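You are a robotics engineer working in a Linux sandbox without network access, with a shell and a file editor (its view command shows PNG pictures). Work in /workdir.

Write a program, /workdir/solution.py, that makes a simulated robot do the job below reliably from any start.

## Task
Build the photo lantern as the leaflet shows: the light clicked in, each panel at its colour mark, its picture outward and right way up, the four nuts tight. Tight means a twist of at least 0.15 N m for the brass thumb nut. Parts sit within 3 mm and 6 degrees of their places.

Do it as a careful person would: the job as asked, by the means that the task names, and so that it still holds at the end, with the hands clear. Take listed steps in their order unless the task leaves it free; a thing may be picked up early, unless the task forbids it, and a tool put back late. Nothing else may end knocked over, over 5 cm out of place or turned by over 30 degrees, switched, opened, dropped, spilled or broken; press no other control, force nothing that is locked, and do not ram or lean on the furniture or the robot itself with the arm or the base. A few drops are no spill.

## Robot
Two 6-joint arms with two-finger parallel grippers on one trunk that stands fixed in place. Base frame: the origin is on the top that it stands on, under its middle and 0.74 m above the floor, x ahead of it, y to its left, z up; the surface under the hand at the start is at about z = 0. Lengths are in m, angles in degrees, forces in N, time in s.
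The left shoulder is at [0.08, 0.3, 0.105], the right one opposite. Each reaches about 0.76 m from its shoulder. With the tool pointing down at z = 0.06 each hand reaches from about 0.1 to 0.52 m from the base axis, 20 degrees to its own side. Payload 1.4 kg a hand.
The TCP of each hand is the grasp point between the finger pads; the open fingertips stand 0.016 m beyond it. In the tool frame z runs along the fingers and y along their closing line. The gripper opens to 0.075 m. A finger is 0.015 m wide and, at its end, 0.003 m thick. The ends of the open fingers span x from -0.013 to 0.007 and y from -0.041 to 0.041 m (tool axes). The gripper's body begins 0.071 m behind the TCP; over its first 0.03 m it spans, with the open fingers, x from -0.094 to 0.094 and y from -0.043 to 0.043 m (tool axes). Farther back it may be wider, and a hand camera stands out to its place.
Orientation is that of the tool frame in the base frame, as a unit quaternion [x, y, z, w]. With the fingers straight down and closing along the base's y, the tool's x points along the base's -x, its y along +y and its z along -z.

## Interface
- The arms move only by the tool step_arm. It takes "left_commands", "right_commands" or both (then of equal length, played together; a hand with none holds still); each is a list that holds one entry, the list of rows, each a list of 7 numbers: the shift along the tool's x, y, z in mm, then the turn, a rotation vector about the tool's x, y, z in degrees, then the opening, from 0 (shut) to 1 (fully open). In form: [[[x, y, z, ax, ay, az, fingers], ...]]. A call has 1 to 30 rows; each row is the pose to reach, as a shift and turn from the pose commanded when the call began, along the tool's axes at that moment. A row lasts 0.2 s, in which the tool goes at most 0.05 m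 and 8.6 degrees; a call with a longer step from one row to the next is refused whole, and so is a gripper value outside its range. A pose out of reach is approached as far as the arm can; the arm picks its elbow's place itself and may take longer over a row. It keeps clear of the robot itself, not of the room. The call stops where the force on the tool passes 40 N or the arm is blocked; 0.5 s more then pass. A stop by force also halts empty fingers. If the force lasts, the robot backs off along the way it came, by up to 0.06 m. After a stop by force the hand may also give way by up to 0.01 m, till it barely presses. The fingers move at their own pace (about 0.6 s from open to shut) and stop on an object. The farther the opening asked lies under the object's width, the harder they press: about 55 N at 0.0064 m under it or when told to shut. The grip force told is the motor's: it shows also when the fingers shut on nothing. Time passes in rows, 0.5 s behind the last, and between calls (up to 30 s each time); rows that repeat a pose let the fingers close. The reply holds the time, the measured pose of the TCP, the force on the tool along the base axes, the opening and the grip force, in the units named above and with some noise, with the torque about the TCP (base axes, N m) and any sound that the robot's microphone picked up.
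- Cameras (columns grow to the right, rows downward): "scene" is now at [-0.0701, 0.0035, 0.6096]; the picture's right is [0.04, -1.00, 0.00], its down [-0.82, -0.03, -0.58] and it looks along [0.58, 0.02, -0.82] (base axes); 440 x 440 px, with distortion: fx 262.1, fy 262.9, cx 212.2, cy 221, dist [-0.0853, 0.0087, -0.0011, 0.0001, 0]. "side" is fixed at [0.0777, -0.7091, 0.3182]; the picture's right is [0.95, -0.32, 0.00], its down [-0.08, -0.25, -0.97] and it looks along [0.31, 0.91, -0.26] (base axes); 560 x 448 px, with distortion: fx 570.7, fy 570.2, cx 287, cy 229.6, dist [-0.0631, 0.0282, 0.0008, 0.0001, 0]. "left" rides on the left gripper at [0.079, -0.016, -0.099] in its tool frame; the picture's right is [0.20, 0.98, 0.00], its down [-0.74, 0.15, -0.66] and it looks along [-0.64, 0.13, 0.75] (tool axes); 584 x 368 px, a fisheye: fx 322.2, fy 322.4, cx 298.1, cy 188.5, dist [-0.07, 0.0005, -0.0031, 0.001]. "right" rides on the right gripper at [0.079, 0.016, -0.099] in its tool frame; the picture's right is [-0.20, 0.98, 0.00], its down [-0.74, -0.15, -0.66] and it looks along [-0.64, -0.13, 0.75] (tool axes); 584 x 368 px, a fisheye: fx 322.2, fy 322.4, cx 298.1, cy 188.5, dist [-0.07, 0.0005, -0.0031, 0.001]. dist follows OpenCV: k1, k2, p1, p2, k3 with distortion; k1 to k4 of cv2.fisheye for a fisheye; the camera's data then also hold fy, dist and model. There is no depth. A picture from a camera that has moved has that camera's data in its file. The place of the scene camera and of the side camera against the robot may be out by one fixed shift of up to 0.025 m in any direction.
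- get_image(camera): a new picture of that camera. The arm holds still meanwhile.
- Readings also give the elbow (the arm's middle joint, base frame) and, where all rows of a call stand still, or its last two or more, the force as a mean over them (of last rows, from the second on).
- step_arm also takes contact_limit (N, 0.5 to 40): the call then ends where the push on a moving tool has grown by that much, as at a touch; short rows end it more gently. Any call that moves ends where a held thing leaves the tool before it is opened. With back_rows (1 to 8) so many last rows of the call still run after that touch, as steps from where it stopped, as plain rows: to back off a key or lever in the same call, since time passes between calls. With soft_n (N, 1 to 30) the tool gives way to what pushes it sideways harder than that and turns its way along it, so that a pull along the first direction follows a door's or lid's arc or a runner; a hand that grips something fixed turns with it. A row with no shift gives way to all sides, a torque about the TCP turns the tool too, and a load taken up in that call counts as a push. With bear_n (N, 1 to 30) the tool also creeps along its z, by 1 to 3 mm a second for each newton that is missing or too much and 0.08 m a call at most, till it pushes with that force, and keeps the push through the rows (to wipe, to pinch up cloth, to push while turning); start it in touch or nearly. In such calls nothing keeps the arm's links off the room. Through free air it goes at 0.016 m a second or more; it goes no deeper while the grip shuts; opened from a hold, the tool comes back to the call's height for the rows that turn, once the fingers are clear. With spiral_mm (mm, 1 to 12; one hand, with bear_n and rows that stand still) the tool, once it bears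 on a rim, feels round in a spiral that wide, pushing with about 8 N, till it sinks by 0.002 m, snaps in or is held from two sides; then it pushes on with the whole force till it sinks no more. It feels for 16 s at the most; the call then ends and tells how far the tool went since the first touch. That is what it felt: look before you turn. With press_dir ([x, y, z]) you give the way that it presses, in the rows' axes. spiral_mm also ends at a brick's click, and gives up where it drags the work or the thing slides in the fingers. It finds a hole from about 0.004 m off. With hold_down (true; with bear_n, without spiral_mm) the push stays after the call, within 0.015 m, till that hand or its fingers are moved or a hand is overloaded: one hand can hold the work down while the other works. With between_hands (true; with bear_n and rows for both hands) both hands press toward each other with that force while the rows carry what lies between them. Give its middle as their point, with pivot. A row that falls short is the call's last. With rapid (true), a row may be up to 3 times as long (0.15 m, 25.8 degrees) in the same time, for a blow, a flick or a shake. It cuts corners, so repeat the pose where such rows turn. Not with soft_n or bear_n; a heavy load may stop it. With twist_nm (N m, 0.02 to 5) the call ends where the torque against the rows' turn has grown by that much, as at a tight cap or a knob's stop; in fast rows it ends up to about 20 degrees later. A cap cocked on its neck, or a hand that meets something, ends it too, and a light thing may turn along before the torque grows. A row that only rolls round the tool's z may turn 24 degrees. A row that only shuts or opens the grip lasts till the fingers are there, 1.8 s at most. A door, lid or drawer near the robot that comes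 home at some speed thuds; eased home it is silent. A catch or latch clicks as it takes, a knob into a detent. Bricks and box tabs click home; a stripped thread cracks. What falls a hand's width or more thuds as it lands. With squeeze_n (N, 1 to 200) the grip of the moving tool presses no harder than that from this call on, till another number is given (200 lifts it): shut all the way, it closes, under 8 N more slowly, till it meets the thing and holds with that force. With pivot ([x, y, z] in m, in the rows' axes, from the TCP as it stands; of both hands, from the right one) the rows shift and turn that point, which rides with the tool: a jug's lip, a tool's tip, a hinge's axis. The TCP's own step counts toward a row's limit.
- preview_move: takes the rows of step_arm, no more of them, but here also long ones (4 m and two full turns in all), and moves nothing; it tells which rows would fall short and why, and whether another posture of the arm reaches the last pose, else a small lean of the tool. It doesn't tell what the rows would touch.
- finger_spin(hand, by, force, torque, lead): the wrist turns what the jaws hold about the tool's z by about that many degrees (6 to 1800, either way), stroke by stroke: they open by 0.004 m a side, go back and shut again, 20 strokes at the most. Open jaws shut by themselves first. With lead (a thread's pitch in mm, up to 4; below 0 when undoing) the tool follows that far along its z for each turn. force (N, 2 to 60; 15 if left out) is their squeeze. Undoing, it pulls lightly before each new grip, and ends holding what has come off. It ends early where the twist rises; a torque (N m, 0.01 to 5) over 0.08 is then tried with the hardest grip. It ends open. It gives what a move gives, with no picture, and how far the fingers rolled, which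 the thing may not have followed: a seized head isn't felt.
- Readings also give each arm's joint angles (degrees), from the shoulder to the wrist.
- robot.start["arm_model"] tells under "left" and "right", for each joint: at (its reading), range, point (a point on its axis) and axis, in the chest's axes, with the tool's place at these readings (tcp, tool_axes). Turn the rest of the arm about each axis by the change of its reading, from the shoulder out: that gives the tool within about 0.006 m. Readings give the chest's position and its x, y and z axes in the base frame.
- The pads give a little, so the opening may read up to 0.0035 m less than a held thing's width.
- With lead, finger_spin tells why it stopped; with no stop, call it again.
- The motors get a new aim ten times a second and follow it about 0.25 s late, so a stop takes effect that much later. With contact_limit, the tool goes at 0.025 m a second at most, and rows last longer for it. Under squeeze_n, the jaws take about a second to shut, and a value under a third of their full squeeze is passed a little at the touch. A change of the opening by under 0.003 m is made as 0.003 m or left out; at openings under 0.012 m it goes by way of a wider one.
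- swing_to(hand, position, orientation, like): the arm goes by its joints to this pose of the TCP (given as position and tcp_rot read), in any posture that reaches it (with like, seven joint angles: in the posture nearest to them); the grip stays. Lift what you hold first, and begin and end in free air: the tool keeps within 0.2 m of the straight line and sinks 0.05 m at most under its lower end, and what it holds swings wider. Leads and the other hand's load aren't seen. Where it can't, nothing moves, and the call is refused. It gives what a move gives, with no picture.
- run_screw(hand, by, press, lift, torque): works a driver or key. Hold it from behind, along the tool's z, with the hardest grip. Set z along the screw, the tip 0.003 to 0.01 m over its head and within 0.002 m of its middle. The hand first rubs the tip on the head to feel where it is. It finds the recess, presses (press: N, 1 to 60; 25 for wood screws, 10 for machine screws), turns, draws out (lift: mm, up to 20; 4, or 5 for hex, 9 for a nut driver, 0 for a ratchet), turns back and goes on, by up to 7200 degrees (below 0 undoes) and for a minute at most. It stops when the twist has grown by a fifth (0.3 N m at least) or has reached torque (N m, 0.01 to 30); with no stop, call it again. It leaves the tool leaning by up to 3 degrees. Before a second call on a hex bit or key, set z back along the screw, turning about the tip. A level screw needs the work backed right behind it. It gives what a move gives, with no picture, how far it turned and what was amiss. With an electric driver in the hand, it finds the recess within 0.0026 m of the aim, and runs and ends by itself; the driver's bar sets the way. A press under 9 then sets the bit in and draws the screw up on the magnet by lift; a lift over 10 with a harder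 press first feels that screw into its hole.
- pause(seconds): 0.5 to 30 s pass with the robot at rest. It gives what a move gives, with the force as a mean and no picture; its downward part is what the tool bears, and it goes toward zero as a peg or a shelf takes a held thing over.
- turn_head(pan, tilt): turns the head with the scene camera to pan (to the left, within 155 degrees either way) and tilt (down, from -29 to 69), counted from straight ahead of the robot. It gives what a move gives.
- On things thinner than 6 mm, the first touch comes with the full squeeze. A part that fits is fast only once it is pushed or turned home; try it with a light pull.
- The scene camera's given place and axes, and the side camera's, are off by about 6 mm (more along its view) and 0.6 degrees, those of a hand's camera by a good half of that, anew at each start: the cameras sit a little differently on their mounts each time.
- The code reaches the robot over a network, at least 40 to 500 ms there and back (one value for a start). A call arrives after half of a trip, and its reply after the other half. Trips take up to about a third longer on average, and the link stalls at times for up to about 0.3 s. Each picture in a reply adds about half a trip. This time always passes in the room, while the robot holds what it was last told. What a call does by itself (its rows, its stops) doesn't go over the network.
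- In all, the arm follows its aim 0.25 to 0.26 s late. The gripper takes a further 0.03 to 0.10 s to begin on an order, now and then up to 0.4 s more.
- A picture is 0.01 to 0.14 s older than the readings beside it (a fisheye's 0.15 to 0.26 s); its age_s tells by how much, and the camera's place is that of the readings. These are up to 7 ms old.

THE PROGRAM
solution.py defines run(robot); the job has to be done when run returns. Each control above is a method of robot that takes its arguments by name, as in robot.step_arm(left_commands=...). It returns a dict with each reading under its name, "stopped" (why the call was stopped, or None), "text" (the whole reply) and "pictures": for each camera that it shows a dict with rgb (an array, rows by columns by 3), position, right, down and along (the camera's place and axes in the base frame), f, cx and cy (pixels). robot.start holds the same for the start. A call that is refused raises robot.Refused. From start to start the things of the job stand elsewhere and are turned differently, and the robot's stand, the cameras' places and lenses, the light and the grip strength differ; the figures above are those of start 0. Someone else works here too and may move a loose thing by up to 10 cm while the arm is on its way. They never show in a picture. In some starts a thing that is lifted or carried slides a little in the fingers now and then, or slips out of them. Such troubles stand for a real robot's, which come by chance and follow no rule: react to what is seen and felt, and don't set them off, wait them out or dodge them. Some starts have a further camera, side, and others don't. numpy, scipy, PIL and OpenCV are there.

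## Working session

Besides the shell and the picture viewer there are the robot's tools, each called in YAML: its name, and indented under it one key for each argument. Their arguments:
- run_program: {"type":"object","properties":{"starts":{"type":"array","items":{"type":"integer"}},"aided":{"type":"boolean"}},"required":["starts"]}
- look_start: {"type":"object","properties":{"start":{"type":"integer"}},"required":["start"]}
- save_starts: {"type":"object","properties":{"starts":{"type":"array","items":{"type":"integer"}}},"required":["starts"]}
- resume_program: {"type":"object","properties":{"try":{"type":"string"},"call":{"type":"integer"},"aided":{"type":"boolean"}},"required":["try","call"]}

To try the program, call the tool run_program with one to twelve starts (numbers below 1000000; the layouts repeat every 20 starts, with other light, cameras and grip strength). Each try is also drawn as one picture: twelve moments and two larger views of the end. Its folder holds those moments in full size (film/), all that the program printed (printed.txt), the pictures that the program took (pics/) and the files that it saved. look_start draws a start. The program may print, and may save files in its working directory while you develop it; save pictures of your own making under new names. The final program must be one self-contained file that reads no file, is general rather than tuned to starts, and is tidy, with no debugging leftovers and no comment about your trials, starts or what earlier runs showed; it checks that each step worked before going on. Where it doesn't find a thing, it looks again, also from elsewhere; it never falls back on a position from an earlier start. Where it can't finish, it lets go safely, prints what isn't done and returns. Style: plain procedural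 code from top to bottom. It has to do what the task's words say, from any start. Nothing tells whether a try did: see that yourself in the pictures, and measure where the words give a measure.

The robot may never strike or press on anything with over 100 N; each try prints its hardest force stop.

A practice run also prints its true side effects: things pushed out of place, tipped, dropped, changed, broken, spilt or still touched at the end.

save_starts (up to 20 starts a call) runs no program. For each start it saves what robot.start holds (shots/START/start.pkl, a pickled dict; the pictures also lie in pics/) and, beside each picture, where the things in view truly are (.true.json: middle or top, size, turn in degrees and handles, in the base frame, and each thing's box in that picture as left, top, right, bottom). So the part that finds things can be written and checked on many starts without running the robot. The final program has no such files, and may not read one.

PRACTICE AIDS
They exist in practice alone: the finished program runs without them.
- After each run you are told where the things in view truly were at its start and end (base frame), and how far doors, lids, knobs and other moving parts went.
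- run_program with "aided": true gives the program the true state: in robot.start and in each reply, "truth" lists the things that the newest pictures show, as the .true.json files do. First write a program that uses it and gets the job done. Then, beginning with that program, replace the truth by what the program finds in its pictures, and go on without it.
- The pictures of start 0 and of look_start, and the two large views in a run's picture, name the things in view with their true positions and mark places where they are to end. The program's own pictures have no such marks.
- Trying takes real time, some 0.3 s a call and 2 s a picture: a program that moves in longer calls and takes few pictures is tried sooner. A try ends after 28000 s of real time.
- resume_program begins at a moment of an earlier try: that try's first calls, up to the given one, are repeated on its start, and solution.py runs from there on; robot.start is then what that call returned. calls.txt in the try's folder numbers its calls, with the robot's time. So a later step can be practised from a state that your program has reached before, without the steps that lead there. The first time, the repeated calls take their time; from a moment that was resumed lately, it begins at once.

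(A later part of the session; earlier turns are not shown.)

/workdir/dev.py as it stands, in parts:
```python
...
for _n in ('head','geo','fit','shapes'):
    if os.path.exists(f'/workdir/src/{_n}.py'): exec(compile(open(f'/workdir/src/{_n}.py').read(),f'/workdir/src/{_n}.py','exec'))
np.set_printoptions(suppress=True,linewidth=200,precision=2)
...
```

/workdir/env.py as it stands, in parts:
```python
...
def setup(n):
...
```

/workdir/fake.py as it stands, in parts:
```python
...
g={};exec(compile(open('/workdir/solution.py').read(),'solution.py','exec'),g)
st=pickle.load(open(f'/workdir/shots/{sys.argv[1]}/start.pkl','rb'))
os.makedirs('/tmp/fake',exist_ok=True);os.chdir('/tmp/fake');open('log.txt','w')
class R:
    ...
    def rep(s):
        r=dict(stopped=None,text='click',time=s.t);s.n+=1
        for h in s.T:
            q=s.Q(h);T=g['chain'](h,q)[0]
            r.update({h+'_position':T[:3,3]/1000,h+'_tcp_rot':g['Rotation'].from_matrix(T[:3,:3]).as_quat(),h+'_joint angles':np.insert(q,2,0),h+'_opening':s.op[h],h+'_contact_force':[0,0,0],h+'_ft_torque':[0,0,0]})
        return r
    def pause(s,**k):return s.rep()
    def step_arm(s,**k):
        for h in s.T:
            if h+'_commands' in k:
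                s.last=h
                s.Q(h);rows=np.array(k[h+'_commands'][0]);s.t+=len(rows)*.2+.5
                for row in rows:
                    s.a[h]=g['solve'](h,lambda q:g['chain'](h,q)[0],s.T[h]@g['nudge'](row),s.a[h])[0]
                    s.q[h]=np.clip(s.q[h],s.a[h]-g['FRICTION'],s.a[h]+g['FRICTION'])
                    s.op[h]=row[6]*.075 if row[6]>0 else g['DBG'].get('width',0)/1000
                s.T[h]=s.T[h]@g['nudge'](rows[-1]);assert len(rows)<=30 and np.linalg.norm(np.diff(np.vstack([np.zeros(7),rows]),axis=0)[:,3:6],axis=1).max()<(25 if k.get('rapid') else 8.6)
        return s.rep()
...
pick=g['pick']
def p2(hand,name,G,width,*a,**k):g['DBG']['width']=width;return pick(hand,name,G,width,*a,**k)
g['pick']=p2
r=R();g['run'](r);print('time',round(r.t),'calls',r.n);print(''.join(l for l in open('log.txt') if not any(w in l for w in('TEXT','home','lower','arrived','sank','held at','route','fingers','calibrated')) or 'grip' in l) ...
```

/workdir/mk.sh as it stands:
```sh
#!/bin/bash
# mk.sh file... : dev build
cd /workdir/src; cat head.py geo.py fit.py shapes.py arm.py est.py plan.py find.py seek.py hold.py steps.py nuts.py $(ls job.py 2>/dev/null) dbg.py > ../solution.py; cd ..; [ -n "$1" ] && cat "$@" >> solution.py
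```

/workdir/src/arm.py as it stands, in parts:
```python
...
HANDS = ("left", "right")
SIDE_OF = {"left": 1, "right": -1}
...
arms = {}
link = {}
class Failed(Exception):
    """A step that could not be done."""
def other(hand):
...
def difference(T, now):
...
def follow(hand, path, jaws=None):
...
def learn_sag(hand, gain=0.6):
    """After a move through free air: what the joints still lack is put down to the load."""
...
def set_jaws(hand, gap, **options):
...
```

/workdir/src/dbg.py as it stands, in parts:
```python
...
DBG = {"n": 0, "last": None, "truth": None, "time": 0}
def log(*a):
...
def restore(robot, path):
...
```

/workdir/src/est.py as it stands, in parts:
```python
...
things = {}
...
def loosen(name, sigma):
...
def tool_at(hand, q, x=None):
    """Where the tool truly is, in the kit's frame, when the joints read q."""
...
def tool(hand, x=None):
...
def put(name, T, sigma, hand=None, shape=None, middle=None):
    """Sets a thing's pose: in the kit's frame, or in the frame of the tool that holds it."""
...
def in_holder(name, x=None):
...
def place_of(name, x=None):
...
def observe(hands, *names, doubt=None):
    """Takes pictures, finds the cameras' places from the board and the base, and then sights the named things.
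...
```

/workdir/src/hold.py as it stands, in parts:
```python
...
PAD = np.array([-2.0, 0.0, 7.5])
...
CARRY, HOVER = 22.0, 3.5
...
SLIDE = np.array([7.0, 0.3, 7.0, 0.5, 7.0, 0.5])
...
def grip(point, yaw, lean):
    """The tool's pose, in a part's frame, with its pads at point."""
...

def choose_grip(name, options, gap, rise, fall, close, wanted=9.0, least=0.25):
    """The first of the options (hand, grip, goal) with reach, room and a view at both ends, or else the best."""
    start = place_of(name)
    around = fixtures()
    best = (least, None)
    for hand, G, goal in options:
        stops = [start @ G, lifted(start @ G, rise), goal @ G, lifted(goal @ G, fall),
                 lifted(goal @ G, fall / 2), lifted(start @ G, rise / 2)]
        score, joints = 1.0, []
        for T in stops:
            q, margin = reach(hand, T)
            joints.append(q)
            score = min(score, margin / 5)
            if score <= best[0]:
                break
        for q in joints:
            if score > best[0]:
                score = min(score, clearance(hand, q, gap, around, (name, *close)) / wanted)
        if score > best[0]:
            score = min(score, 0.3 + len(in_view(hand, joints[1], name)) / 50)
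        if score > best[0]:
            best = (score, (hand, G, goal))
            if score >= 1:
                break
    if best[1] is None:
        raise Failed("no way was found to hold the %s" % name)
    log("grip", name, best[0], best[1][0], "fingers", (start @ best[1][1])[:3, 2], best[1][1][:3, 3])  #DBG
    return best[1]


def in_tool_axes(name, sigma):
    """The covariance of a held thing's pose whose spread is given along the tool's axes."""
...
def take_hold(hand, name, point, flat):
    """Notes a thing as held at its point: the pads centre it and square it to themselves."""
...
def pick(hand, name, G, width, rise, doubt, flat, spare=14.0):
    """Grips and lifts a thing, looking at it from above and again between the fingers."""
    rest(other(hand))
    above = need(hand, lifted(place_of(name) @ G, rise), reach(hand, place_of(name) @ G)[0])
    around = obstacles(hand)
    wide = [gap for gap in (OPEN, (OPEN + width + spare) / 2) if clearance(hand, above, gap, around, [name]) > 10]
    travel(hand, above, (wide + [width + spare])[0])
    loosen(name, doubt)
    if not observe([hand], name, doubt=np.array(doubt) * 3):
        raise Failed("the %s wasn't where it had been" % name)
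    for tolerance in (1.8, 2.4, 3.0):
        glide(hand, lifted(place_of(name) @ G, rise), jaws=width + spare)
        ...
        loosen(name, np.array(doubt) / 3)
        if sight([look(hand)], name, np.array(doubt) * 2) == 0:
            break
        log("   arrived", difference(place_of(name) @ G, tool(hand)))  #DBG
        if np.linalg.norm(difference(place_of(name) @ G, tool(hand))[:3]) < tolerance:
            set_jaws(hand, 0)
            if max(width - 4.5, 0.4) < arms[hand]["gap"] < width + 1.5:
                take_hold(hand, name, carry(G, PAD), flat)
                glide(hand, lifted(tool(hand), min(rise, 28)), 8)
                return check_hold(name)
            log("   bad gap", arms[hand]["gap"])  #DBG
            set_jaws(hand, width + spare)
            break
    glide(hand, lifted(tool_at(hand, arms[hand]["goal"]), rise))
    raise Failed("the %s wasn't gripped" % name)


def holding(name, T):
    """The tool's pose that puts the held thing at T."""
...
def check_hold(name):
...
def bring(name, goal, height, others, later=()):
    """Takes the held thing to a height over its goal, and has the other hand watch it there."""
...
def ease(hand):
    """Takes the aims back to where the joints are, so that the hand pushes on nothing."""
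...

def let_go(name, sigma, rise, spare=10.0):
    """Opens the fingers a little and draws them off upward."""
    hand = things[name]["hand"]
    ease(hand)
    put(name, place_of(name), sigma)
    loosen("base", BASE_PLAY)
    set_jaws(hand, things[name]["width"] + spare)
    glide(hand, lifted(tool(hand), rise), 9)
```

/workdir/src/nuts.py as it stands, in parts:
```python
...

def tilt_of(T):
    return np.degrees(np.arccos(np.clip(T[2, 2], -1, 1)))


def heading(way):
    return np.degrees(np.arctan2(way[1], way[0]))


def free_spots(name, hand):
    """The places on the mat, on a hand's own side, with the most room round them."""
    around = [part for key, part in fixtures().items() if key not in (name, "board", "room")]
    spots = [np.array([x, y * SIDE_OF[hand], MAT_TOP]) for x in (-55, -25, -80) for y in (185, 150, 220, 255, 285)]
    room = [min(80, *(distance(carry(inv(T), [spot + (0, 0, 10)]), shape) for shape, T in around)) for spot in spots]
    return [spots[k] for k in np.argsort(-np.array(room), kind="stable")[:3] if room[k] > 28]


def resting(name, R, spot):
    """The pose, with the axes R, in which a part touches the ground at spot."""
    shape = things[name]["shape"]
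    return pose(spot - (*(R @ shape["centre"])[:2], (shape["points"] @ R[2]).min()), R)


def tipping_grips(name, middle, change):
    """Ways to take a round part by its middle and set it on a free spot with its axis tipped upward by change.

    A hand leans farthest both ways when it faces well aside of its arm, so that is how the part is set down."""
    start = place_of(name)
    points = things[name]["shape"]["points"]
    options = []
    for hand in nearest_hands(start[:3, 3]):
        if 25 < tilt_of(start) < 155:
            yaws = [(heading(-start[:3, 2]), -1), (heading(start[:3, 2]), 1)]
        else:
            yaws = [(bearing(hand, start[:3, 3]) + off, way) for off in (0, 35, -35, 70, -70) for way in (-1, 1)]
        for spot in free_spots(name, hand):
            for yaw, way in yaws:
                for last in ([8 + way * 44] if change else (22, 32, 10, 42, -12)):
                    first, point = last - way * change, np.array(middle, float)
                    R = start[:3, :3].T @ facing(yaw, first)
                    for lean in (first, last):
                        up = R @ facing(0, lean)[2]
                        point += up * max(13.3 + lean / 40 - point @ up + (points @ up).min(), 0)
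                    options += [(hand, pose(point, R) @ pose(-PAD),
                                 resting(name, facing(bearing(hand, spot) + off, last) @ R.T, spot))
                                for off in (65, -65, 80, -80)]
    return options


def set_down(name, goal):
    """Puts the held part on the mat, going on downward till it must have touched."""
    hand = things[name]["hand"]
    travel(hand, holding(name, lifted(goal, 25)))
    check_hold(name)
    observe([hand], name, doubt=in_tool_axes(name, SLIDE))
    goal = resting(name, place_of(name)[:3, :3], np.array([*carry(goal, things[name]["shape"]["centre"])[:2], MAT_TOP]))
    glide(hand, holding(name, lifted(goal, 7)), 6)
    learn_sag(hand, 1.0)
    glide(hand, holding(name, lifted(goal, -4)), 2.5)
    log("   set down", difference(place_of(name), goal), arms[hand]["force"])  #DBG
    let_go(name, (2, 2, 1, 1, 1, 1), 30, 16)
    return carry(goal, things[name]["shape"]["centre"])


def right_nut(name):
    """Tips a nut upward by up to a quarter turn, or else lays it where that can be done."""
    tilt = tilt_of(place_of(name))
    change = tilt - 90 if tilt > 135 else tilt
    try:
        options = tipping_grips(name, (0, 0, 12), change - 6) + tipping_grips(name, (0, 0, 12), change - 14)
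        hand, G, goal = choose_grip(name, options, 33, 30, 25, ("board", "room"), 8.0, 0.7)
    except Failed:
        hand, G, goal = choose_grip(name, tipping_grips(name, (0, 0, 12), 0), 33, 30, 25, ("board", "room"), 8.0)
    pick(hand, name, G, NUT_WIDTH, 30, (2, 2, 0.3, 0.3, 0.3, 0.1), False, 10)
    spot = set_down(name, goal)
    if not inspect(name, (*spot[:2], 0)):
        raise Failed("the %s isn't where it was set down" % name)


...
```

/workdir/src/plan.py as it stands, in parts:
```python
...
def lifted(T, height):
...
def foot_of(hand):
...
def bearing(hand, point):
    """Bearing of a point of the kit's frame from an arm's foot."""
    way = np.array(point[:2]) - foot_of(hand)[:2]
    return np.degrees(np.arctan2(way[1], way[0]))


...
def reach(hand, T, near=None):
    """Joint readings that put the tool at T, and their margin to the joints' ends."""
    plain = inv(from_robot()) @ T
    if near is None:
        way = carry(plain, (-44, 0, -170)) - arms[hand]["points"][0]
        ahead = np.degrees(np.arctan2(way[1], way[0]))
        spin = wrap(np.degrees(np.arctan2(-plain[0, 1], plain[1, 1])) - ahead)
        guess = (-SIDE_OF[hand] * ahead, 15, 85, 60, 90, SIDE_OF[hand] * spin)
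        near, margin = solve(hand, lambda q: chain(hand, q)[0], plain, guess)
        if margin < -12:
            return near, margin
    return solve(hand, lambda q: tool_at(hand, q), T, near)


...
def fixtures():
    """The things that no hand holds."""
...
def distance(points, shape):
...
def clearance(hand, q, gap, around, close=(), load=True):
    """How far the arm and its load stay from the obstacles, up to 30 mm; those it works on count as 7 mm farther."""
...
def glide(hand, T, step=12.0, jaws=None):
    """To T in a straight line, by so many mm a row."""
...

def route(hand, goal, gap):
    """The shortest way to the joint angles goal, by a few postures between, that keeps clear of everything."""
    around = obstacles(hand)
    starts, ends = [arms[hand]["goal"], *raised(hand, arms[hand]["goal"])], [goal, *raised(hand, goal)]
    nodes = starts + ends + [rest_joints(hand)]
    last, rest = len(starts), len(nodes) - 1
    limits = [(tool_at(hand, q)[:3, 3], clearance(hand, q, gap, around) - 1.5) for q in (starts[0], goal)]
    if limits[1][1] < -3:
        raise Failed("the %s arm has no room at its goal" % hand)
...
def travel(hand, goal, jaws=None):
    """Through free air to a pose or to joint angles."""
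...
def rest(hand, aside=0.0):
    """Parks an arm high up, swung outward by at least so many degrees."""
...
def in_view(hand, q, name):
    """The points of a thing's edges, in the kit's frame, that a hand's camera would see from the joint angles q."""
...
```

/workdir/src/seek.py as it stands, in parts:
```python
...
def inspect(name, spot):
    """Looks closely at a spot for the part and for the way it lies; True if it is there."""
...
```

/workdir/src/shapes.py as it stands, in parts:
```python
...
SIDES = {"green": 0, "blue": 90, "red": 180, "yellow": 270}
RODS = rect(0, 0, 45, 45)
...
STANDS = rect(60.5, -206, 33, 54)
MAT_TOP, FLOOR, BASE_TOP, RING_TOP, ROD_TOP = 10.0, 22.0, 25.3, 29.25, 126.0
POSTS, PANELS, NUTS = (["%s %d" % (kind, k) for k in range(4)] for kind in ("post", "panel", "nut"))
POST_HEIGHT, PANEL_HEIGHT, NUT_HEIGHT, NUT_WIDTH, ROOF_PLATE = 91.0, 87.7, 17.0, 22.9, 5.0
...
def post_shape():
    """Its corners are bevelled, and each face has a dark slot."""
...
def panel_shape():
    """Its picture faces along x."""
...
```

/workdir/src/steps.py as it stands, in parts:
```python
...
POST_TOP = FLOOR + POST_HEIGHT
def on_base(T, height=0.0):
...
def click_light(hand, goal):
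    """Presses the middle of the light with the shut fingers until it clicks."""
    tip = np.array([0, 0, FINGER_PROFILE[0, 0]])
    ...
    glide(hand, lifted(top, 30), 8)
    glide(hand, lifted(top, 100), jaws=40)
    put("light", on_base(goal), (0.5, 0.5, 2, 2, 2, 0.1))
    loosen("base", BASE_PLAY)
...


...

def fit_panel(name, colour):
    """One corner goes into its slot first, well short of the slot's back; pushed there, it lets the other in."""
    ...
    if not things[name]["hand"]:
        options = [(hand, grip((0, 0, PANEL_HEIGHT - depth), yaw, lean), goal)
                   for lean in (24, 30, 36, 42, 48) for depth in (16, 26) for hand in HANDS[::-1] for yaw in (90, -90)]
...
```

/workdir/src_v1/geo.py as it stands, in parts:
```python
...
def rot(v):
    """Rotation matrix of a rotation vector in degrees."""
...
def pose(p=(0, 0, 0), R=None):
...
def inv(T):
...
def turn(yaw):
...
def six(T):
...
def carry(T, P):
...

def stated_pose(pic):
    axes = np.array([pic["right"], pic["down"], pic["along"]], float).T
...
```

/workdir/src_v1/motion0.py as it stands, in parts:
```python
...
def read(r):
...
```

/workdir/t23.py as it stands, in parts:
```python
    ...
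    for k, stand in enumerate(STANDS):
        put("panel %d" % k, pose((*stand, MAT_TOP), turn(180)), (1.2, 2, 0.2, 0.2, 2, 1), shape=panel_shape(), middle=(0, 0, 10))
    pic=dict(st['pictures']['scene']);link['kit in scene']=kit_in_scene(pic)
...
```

```bash
cd /workdir && python3 - <<'E'
s=open('/workdir/fake.py').read()
s=s.replace("h+'_ft_torque':[0,0,0]","h+'_gripper_force':0,h+'_ft_torque':[0,0,.5*(getattr(s,'fast',0)%16==15)]").replace("    def step_arm(s,**k):\n","    def step_arm(s,**k):\n        s.fast=getattr(s,'fast',0)+bool(k.get('rapid'))\n")
s=s.replace("'TEXT','home'","'survey','  [',' [ ','stroke','scene','TEXT','home'")
open('/workdir/fake.py','w').write(s)
E
OMP_NUM_THREADS=1 timeout 550 python3 fake.py 3 2500 | cut -c1-150 | grep -v '^ \['
```

```text
ENDED Failed("a pose is out of the right arm's reach")
time 1364 calls 655
502553318473
[555]    height -3.9543946997763157
[557] FAILED a pose is out of the right arm's reach
[560]    watch right ['nut 2'] [-385.17   78.92   42.    150.  ]
[562]    inspect nut 2 [1. 1. 1. 1. 1. 1. 1. 1. 1. 1. 1. 1. 1. 1. 1. 1. 1. 1. 1. 1. 1. 1. 1. 1. 1. 1.]
[562] grip nut 2 0.9154103769019604 right fingers [ 0.01  0.41 -0.91] [-0.09 -4.88 20.04]
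[571]    watch left ['nut 2', 'base', 'roof'] [-26.52 -81.66  66.   240.  ]
[584] sweep right [134.61  18.  ] [-5.39 18.  ] 1.0233869614937703 [([0.283, 0.03], -90.0)]
[589]    height -0.22105748295069816
[594]    height -1.4655019273951666
[599]    height -2.709946371839635
[604]    height -3.9543908162841035
[606] FAILED a pose is out of the right arm's reach
[609]    watch right ['nut 2'] [-385.17   78.92   42.    150.  ]
[611]    inspect nut 2 [1. 1. 1. 1. 1. 1. 1. 1. 1. 1. 1. 1. 1. 1. 1. 1. 1. 1. 1. 1. 1. 1. 1. 1. 1. 1.]
[611] grip nut 2 0.9154103769099137 right fingers [ 0.36  0.2  -0.91] [-4.27 -2.36 20.04]
[620]    watch left ['nut 2', 'base', 'roof'] [-26.76 -81.66  66.   240.  ]
[633] sweep right [134.61  18.  ] [-5.39 18.  ] 1.023370846773389 [([0.283, 0.03], -90.0)]
[638]    height -0.22107359767107937
[643]    height -1.4655180421155478
[648]    height -2.7099624865600163
[653]    height -3.9544069310044847
[655] FAILED a pose is out of the right arm's reach
[655] Traceback (most recent call last):
  File "solution.py", line 2265, in run
    try: main(rec); log("FINISHED", DBG["time"])
         ~~~~^^^^^
  File "solution.py", line 2262, in main
    build(robot, [0] * 20)
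    ~~~~~^^^^^^^^^^^^^^^^^
  File "solution.py", line 2212, in build
    do_step(name, loose, fit, *where)
    ~~~~~~~^^^^^^^^^^^^^^^^^^^^^^^^^^
  File "solution.py", line 2188, in do_step
    fit(name, *where)
    ~~~^^^^^^^^^^^^^^
  File "solution.py", line 2163, in fit_nut
    glide(hand, lifted(tool(hand), 24), 8)
    ~~~~~^^^^^^^^^^^^^^^^^^^^^^^^^^^^^^^^^
  File "solution.py", line 1099, in glide
    follow(hand, straight_path(hand, T, step), jaws)
                 ~~~~~~~~~~~~~^^^^^^^^^^^^^^^
  File "solution.py", line 1092, in straight_path
    q = need(hand, pose(T0[:3, 3] + way[:3] * k / n, rot(way[3:] * k / n) @ T0[:3, :3]), q)
  File "solution.py", line 1036, in need
    raise Failed("a pose is out of the %s arm's reach" % hand)
Failed: a pose is out of the right arm's reach
```

```bash
cd /workdir && python3 - <<'E'
def sub(f,a,b,n=1):
    s=open('/workdir/src/'+f).read();assert s.count(a)>=1,(f,a);open('/workdir/src/'+f,'w').write(s.replace(a,b) if n==0 else s.replace(a,b,n))
sub('plan.py','''def route(hand, goal, gap):''','''def draw_off(hand, rise, jaws=None):
    """Lifts a hand straight up; on the later part of the way it leans as far forward as the wrist needs."""
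    T = tool(hand)
    ahead = turn(bearing(hand, T[:3, 3]))
    path = [arms[hand]["goal"]]
    lean = 0.0
    for height in np.linspace(0, rise, int(rise / 8) + 2)[1:]:
        for lean in lean + np.arange(5) * 2.0:
            R = ahead @ rot((0, -lean, 0)) @ ahead.T @ T[:3, :3]
            q, margin = reach(hand, pose(T[:3, 3] + (0, 0, height), R), path[-1])
            if margin > 0.5:
                path.append(q)
                break
    follow(hand, path[1:] or path, jaws)


def route(hand, goal, gap):''')
sub('plan.py','on the later part of the way it leans as far forward as the wrist needs','it leans forward where the wrist needs that')
sub('hold.py','''    glide(hand, lifted(tool(hand), rise), 9)
''','''    draw_off(hand, rise)
''')
sub('hold.py','''    glide(hand, lifted(tool_at(hand, arms[hand]["goal"]), rise))
''','''    draw_off(hand, rise)
''')
sub('hold.py','''glide(hand, lifted(tool(hand), min(rise, 28)), 8)''','''draw_off(hand, min(rise, 28))''')
sub('nuts.py','''    glide(hand, lifted(tool(hand), 24), 8)
''','''    draw_off(hand, 24)
''')
sub('steps.py','''    glide(hand, lifted(top, 100), jaws=40)
''','''    draw_off(hand, 70, 40)
''')
E
./mk.sh src/exp10.py; export OMP_NUM_THREADS=1; for p in "3 2" "15 12"; do for n in $p; do (mkdir -p /tmp/f$n; sed "s#/tmp/fake#/tmp/f$n#g" fake.py > /tmp/fake$n.py; timeout 250 python3 /tmp/fake$n.py $n 1 | head -2; grep -E 'FAILED|grip|sweep' /tmp/f$n/log.txt | cut -c1-60 | tail -12) > /tmp/o$n.txt 2>&1 & done; wait; done; tail -n 14 /tmp/o3.txt /tmp/o2.txt /tmp/o15.txt /tmp/o12.txt
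```

```text
==> /tmp/o3.txt <==
time 1118 calls 563

[198] grip panel 2 0.7927147322874134 right fingers [-0.   -
[230] grip panel 1 1.0 left fingers [-0.   -0.5  -0.87] [-0.
[261] grip panel 3 1.0 right fingers [ 0.    0.41 -0.91] [-0
[297] grip roof 1.0 left fingers [ 0.28  0.13 -0.95] [-3.64 
[326] grip nut 0 0.9176823880012491 left fingers [ 0.17 -0.3
[349] sweep left [39.97 18.  ] [-120.03   18.  ] 1.052287932
[394] grip nut 1 0.8804187029976345 left fingers [ 0.4  -0.0
[418] sweep left [20.38 18.  ] [-119.62   18.  ] 1.021937983
[464] grip nut 2 0.9154103769349484 right fingers [ 0.01  0.
[486] sweep right [134.61  18.  ] [-5.39 18.  ] 1.0233930088
[514] grip nut 3 0.8757947621802238 left fingers [ 0.17 -0.3
[538] sweep left [19.46 18.  ] [-140.54   18.  ] 1.044275028

==> /tmp/o2.txt <==
ENDED Failed('no way was found to hold the panel 0')
time 245 calls 165
[26] grip light 1.0 left fingers [ 0.22 -0.13 -0.97] [-3.35 
[57] grip post 1 1.0 left fingers [ 0.47  0.   -0.88] [-5.29
[84] grip post 2 1.0 left fingers [ 0.37  0.   -0.93] [-4.66
[111] grip post 0 1.0 left fingers [ 0.37  0.   -0.93] [-4.6
[138] grip post 3 1.0 left fingers [ 0.37  0.   -0.93] [-4.6
[165] FAILED no way was found to hold the panel 0
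[165] FAILED no way was found to hold the panel 0
[165] FAILED no way was found to hold the panel 0
[165] FAILED no way was found to hold the panel 0
    hand, G, _ = choose_grip(name, options, 16, 30, entry + 
  File "solution.py", line 1599, in choose_grip

==> /tmp/o15.txt <==
ENDED Failed('the left arm has no room at its goal')
time 592 calls 319
[167] grip nut 0 0.761042657358663 right fingers [ 0.06  0.5
[190] sweep right [95.63 18.  ] [-4.37 18.  ] 1.033109932649
[235] grip nut 1 0.7437479091920053 right fingers [ 0.42  0.
[257] sweep right [106.47  18.  ] [-33.53  18.  ] 1.06243862
[303] grip nut 2 0.7373190633013524 left fingers [ 0.61 -0.2
[304] FAILED the left arm has no room at its goal
[308] grip nut 2 0.7373029235174435 left fingers [ 0.61 -0.2
[309] FAILED the left arm has no room at its goal
[313] grip nut 2 0.7373214246605259 left fingers [ 0.61 -0.2
[314] FAILED the left arm has no room at its goal
[318] grip nut 2 0.7373085851444121 left fingers [ 0.61 -0.2
[319] FAILED the left arm has no room at its goal

==> /tmp/o12.txt <==
ENDED Failed('no way was found to hold the panel 0')
time 247 calls 165
[26] grip light 1.0 left fingers [ 0.23 -0.11 -0.97] [-3.49 
[57] grip post 1 1.0 left fingers [ 0.47  0.   -0.88] [-5.29
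[84] grip post 2 1.0 left fingers [ 0.37  0.   -0.93] [-4.66
[111] grip post 0 1.0 left fingers [ 0.37  0.   -0.93] [-4.6
[138] grip post 3 1.0 left fingers [ 0.37  0.   -0.93] [-4.6
[165] FAILED no way was found to hold the panel 0
[165] FAILED no way was found to hold the panel 0
[165] FAILED no way was found to hold the panel 0
[165] FAILED no way was found to hold the panel 0
    hand, G, _ = choose_grip(name, options, 16, 30, entry + 
  File "solution.py", line 1599, in choose_grip
```

```bash
cd /workdir && cat > t27.py <<'E'
exec(open('env.py').read())
import sys
class R:pass
st=setup(2);restore(link['robot'],'/tmp/f2/cp_post3.pkl')
print({k:place_of(k)[:3,3].round() for k in things if 'nut' in k or 'roof' in k})
name='panel 0';goal=pose(R=turn(90))@pose((45,0,BASE_TOP));start=place_of(name);entry=POST_TOP-BASE_TOP
for lean in (24,30,36,42,48,54):
  for depth in (10,16,26):
    G=grip((0,0,PANEL_HEIGHT-depth),-90,lean);s=''
    for T in (start@G,lifted(start@G,30),goal@G,lifted(goal@G,entry+CARRY),lifted(goal@G,entry+10)):
        q,m=reach('right',T);c={k:clearance('right',q,16,{k:v},(name,'base',*POSTS)) for k,v in fixtures().items()};k=min(c,key=c.get)
        s+=f' | m{m:.0f} j{np.minimum(q-arms["right"]["limits"][:,0],arms["right"]["limits"][:,1]-q).argmin()+1} {k} {c[k]:.0f}'
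    print(lean,depth,s)
E
OMP_NUM_THREADS=1 python3 t27.py; grep -A9 'survey nut' /tmp/f15/log.txt | tail -22 | head -8
```

```text
{'roof': array([-86., 268.,  10.]), 'nut 0': array([ -66., -283.,   10.]), 'nut 1': array([-60., -88.,  10.]), 'nut 2': array([-104., -190.,   10.]), 'nut 3': array([-155., -231.,    0.])}
24 10  | m24 j4 panel 0 13 | m17 j4 panel 0 16 | m-1 j4 post 3 23 | m-180 j4 base 30 | m-180 j4 base 30
24 16  | m25 j4 panel 0 13 | m18 j4 panel 0 13 | m3 j4 post 3 21 | m-180 j4 base 30 | m-180 j4 base 30
24 26  | m27 j4 panel 0 13 | m20 j4 panel 0 13 | m8 j4 post 3 18 | m-180 j4 base 30 | m-180 j4 base 30
30 10  | m28 j4 panel 0 13 | m21 j4 panel 0 15 | m12 j4 post 3 21 | m-180 j4 base 30 | m-180 j4 base 30
30 16  | m30 j4 panel 0 13 | m23 j4 panel 0 13 | m14 j4 post 3 19 | m-180 j4 base 30 | m-180 j4 base 30
30 26  | m32 j4 panel 0 13 | m25 j4 panel 0 13 | m17 j4 post 3 14 | m-180 j4 base 30 | m-180 j4 base 30
36 10  | m33 j4 panel 0 13 | m26 j4 panel 0 15 | m20 j4 post 3 19 | m-180 j4 base 30 | m-180 j4 base 30
36 16  | m34 j4 panel 3 13 | m28 j4 panel 0 13 | m21 j4 post 3 16 | m-180 j4 base 30 | m-180 j4 base 30
36 26  | m36 j4 panel 3 4 | m30 j4 panel 0 13 | m24 j4 post 3 11 | m-180 j4 base 30 | m-180 j4 base 30
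42 10  | m38 j4 panel 3 6 | m31 j4 panel 0 15 | m27 j4 post 3 17 | m-180 j4 base 30 | m-180 j4 base 30
42 16  | m39 j4 panel 3 0 | m32 j4 panel 0 13 | m28 j4 post 3 14 | m-180 j4 base 30 | m-180 j4 base 30
42 26  | m41 j4 panel 3 -2 | m35 j4 panel 0 13 | m31 j4 post 3 8 | m-180 j4 base 30 | m-180 j4 base 30
48 10  | m42 j4 panel 3 -2 | m36 j4 panel 0 15 | m34 j4 post 3 14 | m-180 j4 base 30 | m1 j4 base 30
48 16  | m43 j5 panel 3 -2 | m37 j4 panel 0 13 | m35 j4 post 3 11 | m-180 j4 base 30 | m6 j4 base 30
48 26  | m43 j5 panel 3 -2 | m39 j4 panel 3 5 | m38 j4 post 3 7 | m5 j4 base 30 | m11 j4 base 30
54 10  | m37 j5 panel 3 -2 | m37 j5 panel 3 5 | m39 j5 post 3 11 | m10 j4 base 30 | m15 j4 base 30
54 16  | m37 j5 panel 3 -2 | m37 j5 panel 3 0 | m39 j5 post 3 7 | m13 j4 base 30 | m17 j4 base 30
54 26  | m37 j5 panel 3 -2 | m37 j5 panel 3 -2 | m39 j5 post 3 7 | m17 j4 base 30 | m21 j4 base 30
--
[311]    survey nut [[ -81.85  -94.7     0.      2.44]
 [ -79.87 -238.96    0.      2.33]
 [ -94.44 -351.85    0.      1.94]
 [-111.49 -148.06    0.      1.7 ]
 [-103.59  249.16    0.      1.38]]
[311]    watch right ['nut 2'] [-385.17   44.12   42.    150.  ]
[311]    route right [0, 8, 6] -3
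```

```bash
cd /workdir && cat > t28.py <<'E'
exec(open('env.py').read())
import sys
entry=POST_TOP-BASE_TOP
for n in map(int,sys.argv[1:]):
    st=setup(n)
    for k,rod in zip(POSTS,RODS):put(k,pose((*rod,FLOOR)),np.zeros(6),shape=post_shape())
    for k, stand in enumerate(STANDS):put("panel %d" % k, pose((*stand, MAT_TOP), turn(180)), np.zeros(6), shape=panel_shape())
    for c,name in (('blue','panel 0'),('green','panel 2'),('yellow','panel 1'),('red','panel 3')):
        goal=pose(R=turn(SIDES[c]))@pose((45,0,BASE_TOP));start=place_of(name);around=fixtures();res=[]
        for hand in HANDS:
         for yaw in (90,-90):
          if min(reach(hand,T@grip((0,0,70),yaw,42))[1] for T in (start,goal))<0:continue
          for lean in (24,30,36,42,48,54):
           for depth in (11,16,24):
            for off in (0,12,-12,-24):
                G=grip((0,off*np.sign(yaw),PANEL_HEIGHT-depth),yaw,lean)
                Ts=(lifted(goal@G,entry+CARRY),start@G,lifted(start@G,15),lifted(start@G,30),lifted(goal@G,45));m=99;cl=99
                for T in Ts:
                    q,mm=reach(hand,T);m=min(m,mm)
                    if m<1:break
                    cl=min(cl,clearance(hand,q,16,around,(name,'base',*POSTS)))
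                    if cl<2:break
                if m<1 or cl<2:continue
                for drop in (0,6,12,18):
                    q,mm=reach(hand,lifted(goal@G,drop));c2=clearance(hand,q,16,around,(name,'base',*POSTS))
                    res.append((drop,min(m/5,mm/5,cl/9,c2/9),hand[0],yaw,lean,depth,off,round(m),round(cl),round(c2)))
        print(n,c)
        for drop in (0,6,12,18):
            r=sorted([x for x in res if x[0]==drop],key=lambda x:-x[1])[:3]
            print('   ',drop,[(round(float(x[1]),2),*x[2:]) for x in r],flush=True)
            if r and r[0][1]>=1:break
        put(name,goal,np.zeros(6))
E
export OMP_NUM_THREADS=1; (timeout 550 python3 t28.py 2 1 > /tmp/a.txt 2>&1 &  timeout 550 python3 t28.py 0 4 > /tmp/b.txt 2>&1; wait); cat /tmp/a.txt /tmp/b.txt | tr -d "'" | cut -c1-170
```

```text
2 blue
    0 [(0.58, r, -90, 48, 24, -24, 3, 7, 5), (0.58, r, -90, 54, 11, -24, 9, 8, 5), (0.57, r, -90, 54, 16, -24, 11, 5, 5)]
    6 [(0.58, r, -90, 54, 11, -24, 9, 8, 5), (0.58, r, -90, 48, 24, -24, 3, 7, 5), (0.57, r, -90, 54, 16, -24, 11, 5, 5)]
    12 [(0.75, r, -90, 54, 11, -24, 9, 8, 7), (0.58, r, -90, 48, 24, -24, 3, 7, 5), (0.57, r, -90, 54, 16, -24, 11, 5, 5)]
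    18 [(0.88, r, -90, 54, 11, -24, 9, 8, 12), (0.58, r, -90, 48, 24, -24, 3, 7, 5), (0.57, r, -90, 54, 16, -24, 11, 5, 8)]
2 green
    0 []
    6 []
    12 []
    18 []
2 yellow
    0 [(1.49, l, 90, 30, 11, 12, 11, 13, 18), (1.49, l, 90, 30, 16, 12, 12, 13, 17), (1.49, l, 90, 30, 11, 0, 11, 13, 21)]
2 red
    0 [(1.49, r, -90, 30, 11, 0, 11, 13, 18), (1.49, r, -90, 30, 16, 0, 13, 13, 17), (1.49, r, -90, 36, 11, 0, 17, 13, 16)]
1 blue
    0 [(0.65, r, -90, 36, 24, 12, 3, 6, 19), (0.6, r, -90, 42, 11, 12, 6, 5, 22), (0.6, r, -90, 42, 11, -12, 4, 5, 9)]
    6 [(0.65, r, -90, 36, 24, 12, 3, 6, 19), (0.6, r, -90, 42, 11, 12, 6, 5, 22), (0.6, r, -90, 42, 11, -12, 4, 5, 12)]
    12 [(0.84, r, -90, 48, 11, -24, 8, 10, 8), (0.75, r, -90, 54, 11, -24, 12, 8, 7), (0.65, r, -90, 36, 24, 12, 3, 6, 20)]
    18 [(1.16, r, -90, 48, 11, -24, 8, 10, 11), (0.9, r, -90, 48, 16, -24, 9, 9, 8), (0.88, r, -90, 54, 11, -24, 12, 8, 12)]
1 green
    0 []
    6 []
    12 []
    18 []
1 yellow
    0 [(1.49, l, 90, 30, 24, 12, 8, 13, 15), (1.49, l, 90, 36, 11, 12, 10, 13, 20), (1.49, l, 90, 36, 16, 12, 11, 13, 20)]
1 red
    0 [(1.49, r, -90, 36, 11, 0, 14, 13, 16), (1.49, r, -90, 36, 16, 0, 15, 13, 14), (1.49, r, -90, 30, 11, 0, 15, 13, 18)]
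0 blue
    0 [(0.64, r, -90, 36, 24, -12, 3, 6, 7), (0.6, r, -90, 42, 11, 12, 7, 5, 22), (0.6, r, -90, 42, 11, -12, 7, 5, 9)]
    6 [(0.64, r, -90, 36, 24, -12, 3, 6, 8), (0.6, r, -90, 42, 11, 12, 7, 5, 22), (0.6, r, -90, 42, 11, -12, 7, 5, 12)]
    12 [(0.91, r, -90, 42, 11, -24, 7, 10, 8), (0.84, r, -90, 48, 11, -24, 14, 10, 8), (0.75, r, -90, 54, 11, -24, 21, 8, 7)]
    18 [(1.16, r, -90, 48, 11, -24, 14, 10, 11), (1.06, r, -90, 42, 11, -24, 7, 10, 11), (1.0, r, -90, 42, 16, -24, 8, 9, 9)]
0 green
    0 []
    6 []
    12 []
    18 []
0 yellow
    0 [(1.49, l, 90, 36, 11, 12, 12, 13, 20), (1.49, l, 90, 36, 16, 12, 13, 13, 20), (1.49, l, 90, 36, 11, 0, 12, 13, 19)]
0 red
    0 [(1.49, r, -90, 36, 11, 0, 11, 13, 16), (1.49, r, -90, 30, 11, 0, 11, 13, 18), (1.49, r, -90, 36, 16, 0, 12, 13, 14)]
4 blue
    0 [(1.49, r, -90, 36, 11, 0, 10, 13, 19), (1.48, r, -90, 36, 11, 12, 10, 13, 20), (1.46, r, -90, 36, 16, 0, 11, 13, 16)]
4 green
    0 [(1.48, r, 90, 30, 24, 0, 8, 13, 16), (1.43, r, 90, 30, 24, 12, 7, 13, 15), (0.99, r, 90, 30, 16, 0, 5, 13, 19)]
4 yellow
    0 [(1.49, l, 90, 42, 11, 0, 10, 13, 16), (1.49, l, 90, 42, 11, 12, 10, 13, 22), (1.49, l, 90, 42, 24, 12, 14, 13, 16)]
4 red
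    0 [(1.49, r, -90, 36, 24, 12, 9, 13, 17), (1.49, r, -90, 24, 16, 0, 9, 13, 20), (1.48, r, -90, 24, 24, 0, 10, 13, 17)]
```

```bash
cd /workdir && python3 - <<'E'
s=open('t28.py').read()
s=s.replace("          if min(reach(hand,T@grip((0,0,70),yaw,42))[1] for T in (start,goal))<0:continue\n","          if c!='green':continue\n          print(hand,yaw,[[int(reach(hand,T@grip((0,0,70),yaw,l))[1]) for l in (6,14,22,30,38,46,54)] for T in (start,goal,lifted(goal,entry+12))])\n          if hand=='left':continue\n").replace("(24,30,36,42,48,54)","(18,24,30,36,42)").replace("(11,16,24)","(16,24,34,44)").replace("(0,12,-12,-24)","(0,12,-12)").replace("for drop in (0,6,12,18):\n            r","for drop in (0,)*(c=='green'):\n            r")
open('t29.py','w').write(s)
E
export OMP_NUM_THREADS=1; (timeout 550 python3 t29.py 2 1 > /tmp/a.txt 2>&1 &  timeout 550 python3 t29.py 0 4 > /tmp/b.txt 2>&1; wait); cat /tmp/a.txt /tmp/b.txt | tr -d "'" | grep -vE 'blue|yellow|red' | sed 's/-180/x/g' | cut -c1-170
```

```text
left 90 [[x, x, x, x, 38, 55, 56], [-3, -7, -11, -16, -26, -40, x], [-17, -29, x, x, x, x, x]]
left -90 [[x, x, x, x, x, x, x], [13, 19, 26, 31, 37, 43, 37], [-16, -6, 1, 7, 14, 20, 27]]
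right 90 [[10, 5, 0, -5, -11, -17, -25], [x, x, 16, 30, 42, 54, 49], [x, x, x, x, 15, 30, 45]]
right -90 [[21, 24, 26, 28, 30, 30, 29], [x, x, x, x, x, x, x], [x, x, x, x, x, x, x]]
2 green
    0 []
left 90 [[x, x, x, x, 37, 56, 63], [-14, -18, -21, -26, -32, x, x], [-17, -29, x, x, x, x, x]]
left -90 [[x, x, x, x, x, x, x], [14, 22, 30, 38, 46, 50, 43], [-13, -2, 6, 14, 23, 31, 40]]
right 90 [[17, 11, 5, -1, -8, -15, -23], [7, 18, 28, 38, 48, 55, 48], [x, x, 2, 14, 25, 36, 48]]
right -90 [[22, 23, 24, 24, 22, 19, 10], [-20, -23, -27, x, x, x, x], [x, x, x, x, x, x, x]]
1 green
    0 [(1.03, r, 90, 24, 34, 12, 6, 13, 9), (0.78, r, 90, 24, 44, 0, 4, 11, 12), (0.78, r, 90, 24, 34, 0, 4, 13, 16)]
left 90 [[x, x, x, x, x, 44, 59], [-9, -13, -17, -31, x, x, x], [-30, x, x, x, x, x, x]]
left -90 [[x, x, x, x, x, x, x], [9, 17, 25, 33, 41, 48, 41], [x, -15, -1, 8, 17, 26, 36]]
right 90 [[18, 14, 8, 3, -3, -10, -18], [-3, 11, 22, 33, 43, 52, 45], [x, x, x, 5, 18, 30, 42]]
right -90 [[21, 22, 23, 23, 22, 20, 13], [-16, -19, x, x, x, x, x], [x, x, x, x, x, x, x]]
0 green
    0 [(0.91, r, 90, 30, 34, 12, 5, 8, 14), (0.63, r, 90, 30, 34, 0, 3, 9, 12), (0.5, r, 90, 30, 24, 0, 3, 13, 16)]
left 90 [[x, x, x, x, x, x, 36], [-15, -18, x, x, x, x, x], [x, x, x, x, x, x, x]]
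left -90 [[x, x, x, x, x, x, x], [0, 13, 23, 33, 43, 51, 45], [x, x, x, 6, 18, 30, 41]]
right 90 [[20, 18, 16, 12, 6, -1, -9], [7, 17, 25, 33, 41, 49, 41], [x, x, -2, 8, 18, 27, 37]]
right -90 [[20, 20, 19, 17, 14, 8, 0], [-11, -14, -18, x, x, x, x], [x, x, x, x, x, x, x]]
4 green
    0 [(1.48, r, 90, 30, 24, 0, 8, 13, 16), (1.43, r, 90, 30, 24, 12, 7, 13, 15), (1.2, r, 90, 24, 44, 0, 6, 11, 12)]
```

```bash
cd /workdir && python3 - <<'E'
def sub(f,a,b,n=1):
    s=open('/workdir/src/'+f).read();assert s.count(a)>=1,(f,a);open('/workdir/src/'+f,'w').write(s.replace(a,b) if n==0 else s.replace(a,b,n))
sub('hold.py','''    rest(other(hand))
    above = need''','''    rest(other(hand), 40 * (place_of(name)[1, 3] * SIDE_OF[hand] < 0))
    above = need''')
sub('hold.py','''def choose_grip(name, options, gap, rise, fall, close, wanted=9.0, least=0.25):
    """The first of the options (hand, grip, goal) with reach, room and a view at both ends, or else the best."""
    start = place_of(name)
    around = fixtures()
    best = (least, None)
    for hand, G, goal in options:
        stops = [start @ G, lifted(start @ G, rise), goal @ G, lifted(goal @ G, fall),
                 lifted(goal @ G, fall / 2), lifted(start @ G, rise / 2)]
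        score, joints = 1.0, []
        for T in stops:
            q, margin = reach(hand, T)
            joints.append(q)
            score = min(score, margin / 5)
            if score <= best[0]:
                break
        for q in joints:
            if score > best[0]:
                score = min(score, clearance(hand, q, gap, around, (name, *close)) / wanted)
        if score > best[0]:
            score = min(score, 0.3 + len(in_view(hand, joints[1], name)) / 50)
''','''def ease_at(hand, stops, gap, around, close, least):
    """How easily a hand takes some poses: 1 with ample reach and room. It gives up once that is under least."""
    score, joints = 1.0, []
    for T in stops:
        q, margin = reach(hand, T)
        joints.append(q)
        score = min(score, margin / 5)
        if score <= least:
            return score
    for q in joints:
        score = min(score, clearance(hand, q, gap, around, close, False) / 9)
        if score <= least:
            break
    return score


def choose_grip(name, options, gap, rise, fall, close, least=0.25):
    """The first of the options (hand, grip, goal) with reach, room and a view at both ends, or else the best."""
    start = place_of(name)
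    around = fixtures()
    best = (least, None)
    for hand, G, goal in options:
        stops = [start @ G, lifted(start @ G, rise), goal @ G, lifted(goal @ G, fall),
                 lifted(goal @ G, fall / 2), lifted(start @ G, rise / 2)]
        score = ease_at(hand, stops, gap, around, (name, *close), best[0])
        if score > best[0]:
            score = min(score, 0.3 + len(in_view(hand, reach(hand, stops[1])[0], name)) / 50)
''')
sub('nuts.py','("board", "room"), 8.0, 0.7)','("board", "room"), 0.65)')
sub('nuts.py','("board", "room"), 8.0)','("board", "room"))')
sub('steps.py','''def fit_panel(name, colour):''','''def stand_and_regrip(name, G):
    """Stands the held panel on the mat between the loosened fingers, and takes it again with the grip G."""
    hand = things[name]["hand"]
    around, grips = fixtures(), (inv(in_holder(name)), G)
    spots = [np.array([x, y * SIDE_OF[hand], MAT_TOP]) for y in (125, 165, 205, 245, 285, 95) for x in (-30, -65, 0, 60)]
    best = (0.25, None)
    for spot in spots:
        for off in (0, 30, -30, 60, -60):
            T = pose(spot, turn(bearing(hand, spot) + off - heading(G[:3, 2])))
            edge = carry(T, [(0, y, 6) for y in range(-38, 39, 4)])
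            room = min(distance(carry(inv(place), edge), shape) + 20 * (key in ("board", "room"))
                       for key, (shape, place) in around.items())
            if room > 20 and best[0] < 1:
                stops = [lifted(T, height) @ each for height in (0, 30) for each in grips]
                best = max(best, (ease_at(hand, stops, 8, around, (), best[0]), T), key=lambda pair: pair[0])
    if best[1] is None:
        raise Failed("no place was found to stand the %s" % name)
    log("stand", best[0], six(best[1]))  #DBG
    touch_down(name, best[1])
    ease(hand)
    put(name, place_of(name), (1, 1, 1, 1, 1, 1))
    set_jaws(hand, 8)
    glide(hand, place_of(name) @ G, 2)
    learn_sag(hand)
    set_jaws(hand, 0)
    if arms[hand]["gap"] < 0.8:
        raise Failed("the %s fell over" % name)
    take_hold(hand, name, carry(G, PAD), True)
    loosen(name, in_tool_axes(name, SLIDE / 3))
    draw_off(hand, 28)


def take_panel(name, goal, fall, posts):
    """Takes a panel from its stand; where no one grip suits both the stand and the slots, it is changed on the way."""
    grips = [(hand, grip((0, 0, PANEL_HEIGHT - depth), yaw, first), grip((0, 0, PANEL_HEIGHT - depth), yaw, last))
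             for first, last in [(lean, lean) for lean in (24, 30, 36, 42, 48)]
             + [(first, last) for first in (28, 20, 10) for last in (38, 44, 50, 55)]
             for depth in (16, 24) for hand in HANDS[::-1] for yaw in (90, -90)]
    options = [(hand, G, goal @ later @ inv(G)) for hand, G, later in grips]
    hand, G, end = choose_grip(name, options, 16, 30, fall, ("base", *posts))
    pick(hand, name, G, 3, 32, (1, 1.5, 0.2, 0.2, 1.5, 1), True)
    if not np.allclose(end, goal):
        stand_and_regrip(name, inv(goal) @ end @ G)


def fit_panel(name, colour):''')
s=open('src/steps.py').read()
a=s.index('''        options = [(hand, grip((0, 0, PANEL_HEIGHT - depth), yaw, lean), goal)''');b=s.index('''    hand = things[name]["hand"]
    bring(name, on_base(goal), entry, posts)''')
s=s[:a]+"        take_panel(name, goal, entry + CARRY, posts)\n"+s[b:]
open('src/steps.py','w').write(s)
s=open('src/nuts.py').read()
a=s.index('def heading');b=s.index('def free_spots');s=s[:a]+s[b:]
a=s.index('def tilt_of');b=s.index('def free_spots');s=s[:a]+s[b:]
a=s.index('def resting');b=s.index('def tipping_grips');res=s[a:b];s=s[:a]+s[b:]
a=s.index('def set_down');b=s.index('def right_nut');s=s[:a]+s[b:]
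s=s.replace('''    spot = set_down(name, goal)
    if not inspect(name, (*spot[:2], 0)):''','''    touch_down(name, goal)
    let_go(name, (2, 2, 1, 1, 1, 1), 30, 14)
    if not inspect(name, (*carry(goal, (0, 0, 10))[:2], 0)):''')
open('src/nuts.py','w').write(s)
sub('hold.py','def let_go(',res+'''def touch_down(name, goal):
    """Takes the held part to its goal on the mat, going on downward till it must have touched."""
    hand = things[name]["hand"]
    travel(hand, holding(name, lifted(goal, 25)))
    check_hold(name)
    observe([hand], name, doubt=in_tool_axes(name, SLIDE))
    goal = resting(name, goal[:3, :3], np.array([*carry(goal, things[name]["shape"]["centre"])[:2], MAT_TOP]))
    glide(hand, holding(name, lifted(goal, 7)), 6)
    learn_sag(hand, 1.0)
    glide(hand, holding(name, lifted(goal, -4)), 2.5)
    log("   touch down", difference(place_of(name), goal), arms[hand]["force"])  #DBG


def let_go(''')
sub('geo.py','def stated_pose','''def heading(way):
    return np.degrees(np.arctan2(way[1], way[0]))


def tilt_of(T):
    return np.degrees(np.arccos(np.clip(T[2, 2], -1, 1)))


def stated_pose''')
sub('plan.py','''    way = np.array(point[:2]) - foot_of(hand)[:2]
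    return np.degrees(np.arctan2(way[1], way[0]))
''','''    return heading(np.array(point[:2]) - foot_of(hand)[:2])
''')
sub('plan.py','''        way = carry(plain, (-44, 0, -170)) - arms[hand]["points"][0]
        ahead = np.degrees(np.arctan2(way[1], way[0]))
''','''        ahead = heading(carry(plain, (-44, 0, -170)) - arms[hand]["points"][0])
''')
sub('hold.py','''    goal = resting(name, goal[:3, :3], np.array([*carry(goal, things[name]["shape"]["centre"])[:2], MAT_TOP]))
''','')
s=open('fake.py').read()
s=s.replace("g['pick']=p2","g['pick']=p2\nsv=g['spots_in']\ndef spots(pic,T,f,*a):\n    r=sv(pic,T,f,*a)\n    if f is not g['nut_score']:return r\n    tr=[g['carry'](g['from_robot'](),np.array(o['centre'])*1000) for o in st['truth'] if 'nut' in o['name']]\n    r=[x for x in r if min(np.hypot(*(x[:2]-t[:2])) for t in tr)<15];n=sum(k.startswith('nut') and g['place_of'](k)[2,3]>90 for k in g['things']);r.sort(key=lambda x:x[1]);return r[n:]\ng['spots_in']=spots")
s=s.replace("/tmp/fake","/tmp/f'+sys.argv[1]+'")
open('fake.py','w').write(s)
E
cat > fk.sh <<'E'
#!/bin/bash
# fk.sh layouts...: dry runs, two at a time
export OMP_NUM_THREADS=1
printf '%s\n' "$@" | xargs -P2 -I{} sh -c "(timeout 400 python3 /workdir/fake.py {} 1 | head -2 | tr '\n' ' '; grep -E 'FAILED|grip|sweep|stand' /tmp/f{}/log.txt | sed -E 's/^\[[0-9]+\] //; s/(\.[0-9]{2})[0-9]+/\1/g; s/fingers.*//; s/grip //; s/(sweep \w+) \[ *(\S+) +(\S+) *\] \[ *(\S+).*/\1 \3 \2..\4/; s/ +/ /g' | tr '\n' '|'; echo) > /tmp/o{}.txt 2>&1"
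for n in "$@"; do echo "== $n $(cat /tmp/o$n.txt)"; done
E
chmod +x fk.sh; ./mk.sh; ./fk.sh 2 0 1 15
```

```text
== 2 time 1104 calls 541  light 1.0 left |post 1 1.0 left |post 2 1.0 left |post 0 1.0 left |post 3 1.0 left |panel 0 0.80 right |stand 1.0 [ -30. -125. 10. 0. 0. 136.38]|panel 2 1.0 right |stand 1.0 [ -30. -125. 10. 0. 0. -43.62]|panel 1 1.0 left |panel 3 1.0 right |roof 1.0 left |nut 0 0.88 left |sweep left 18. 51.17..-108.83|nut 1 0.54 left |sweep left 18. 30.19..-109.81|nut 2 0.89 left |sweep left 18. 42.49..-117.51|nut 3 0.72 right |sweep right 18. 125.76..-14.24|
== 0 ENDED Failed('the right hand has no room to turn the nut 0') time 529 calls 351 light 1.0 left |post 1 1.0 left |post 2 1.0 left |post 0 1.0 left |post 3 1.0 left |panel 0 1.0 right |stand 1.0 [ -30. -125. 10. 0. 0. 130.14]|panel 2 1.0 right |stand 1.0 [ -30. -125. 10. 0. 0. -49.86]|panel 1 1.0 left |panel 3 1.0 right |roof 1.0 left |nut 0 0.83 right |FAILED the right hand has no room to turn the nut 0|FAILED the right hand has no room to turn the nut 0|FAILED the right hand has no room to turn the nut 0|FAILED the right hand has no room to turn the nut 0| first, last = widest_sweep(hand, name, rod)| File "solution.py", line 2126, in widest_sweep|
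== 1 ENDED AssertionError() time 637 calls 393 light 1.0 left |post 1 1.0 left |post 2 1.0 left |post 0 1.0 left |post 3 1.0 left |panel 0 1.0 right |stand 1.0 [ 60. -125. 10. 0. 0. -174.09]|panel 2 1.0 right |stand 1.0 [ 60. -125. 10. 0. 0. 5.91]|panel 1 1.0 left |panel 3 1.0 right |roof 1.0 left |nut 0 0.87 right |sweep right 18. 94.44..14.44|
== 15 time 1050 calls 525  light 1.0 left |post 1 1.0 left |post 2 1.0 left |post 0 1.0 left |post 3 1.0 left |panel 0 1.0 right |panel 2 1.0 right |panel 1 1.0 left |panel 3 1.0 right |roof 1.0 left |nut 0 0.54 right |sweep right 18. 95.63..-4.37|nut 1 0.89 right |sweep right 18. 106.47..-33.53|nut 2 0.91 left |sweep left 18. 29.68..-130.32|nut 3 0.75 right |sweep right 18. 125.88..-34.12|
```

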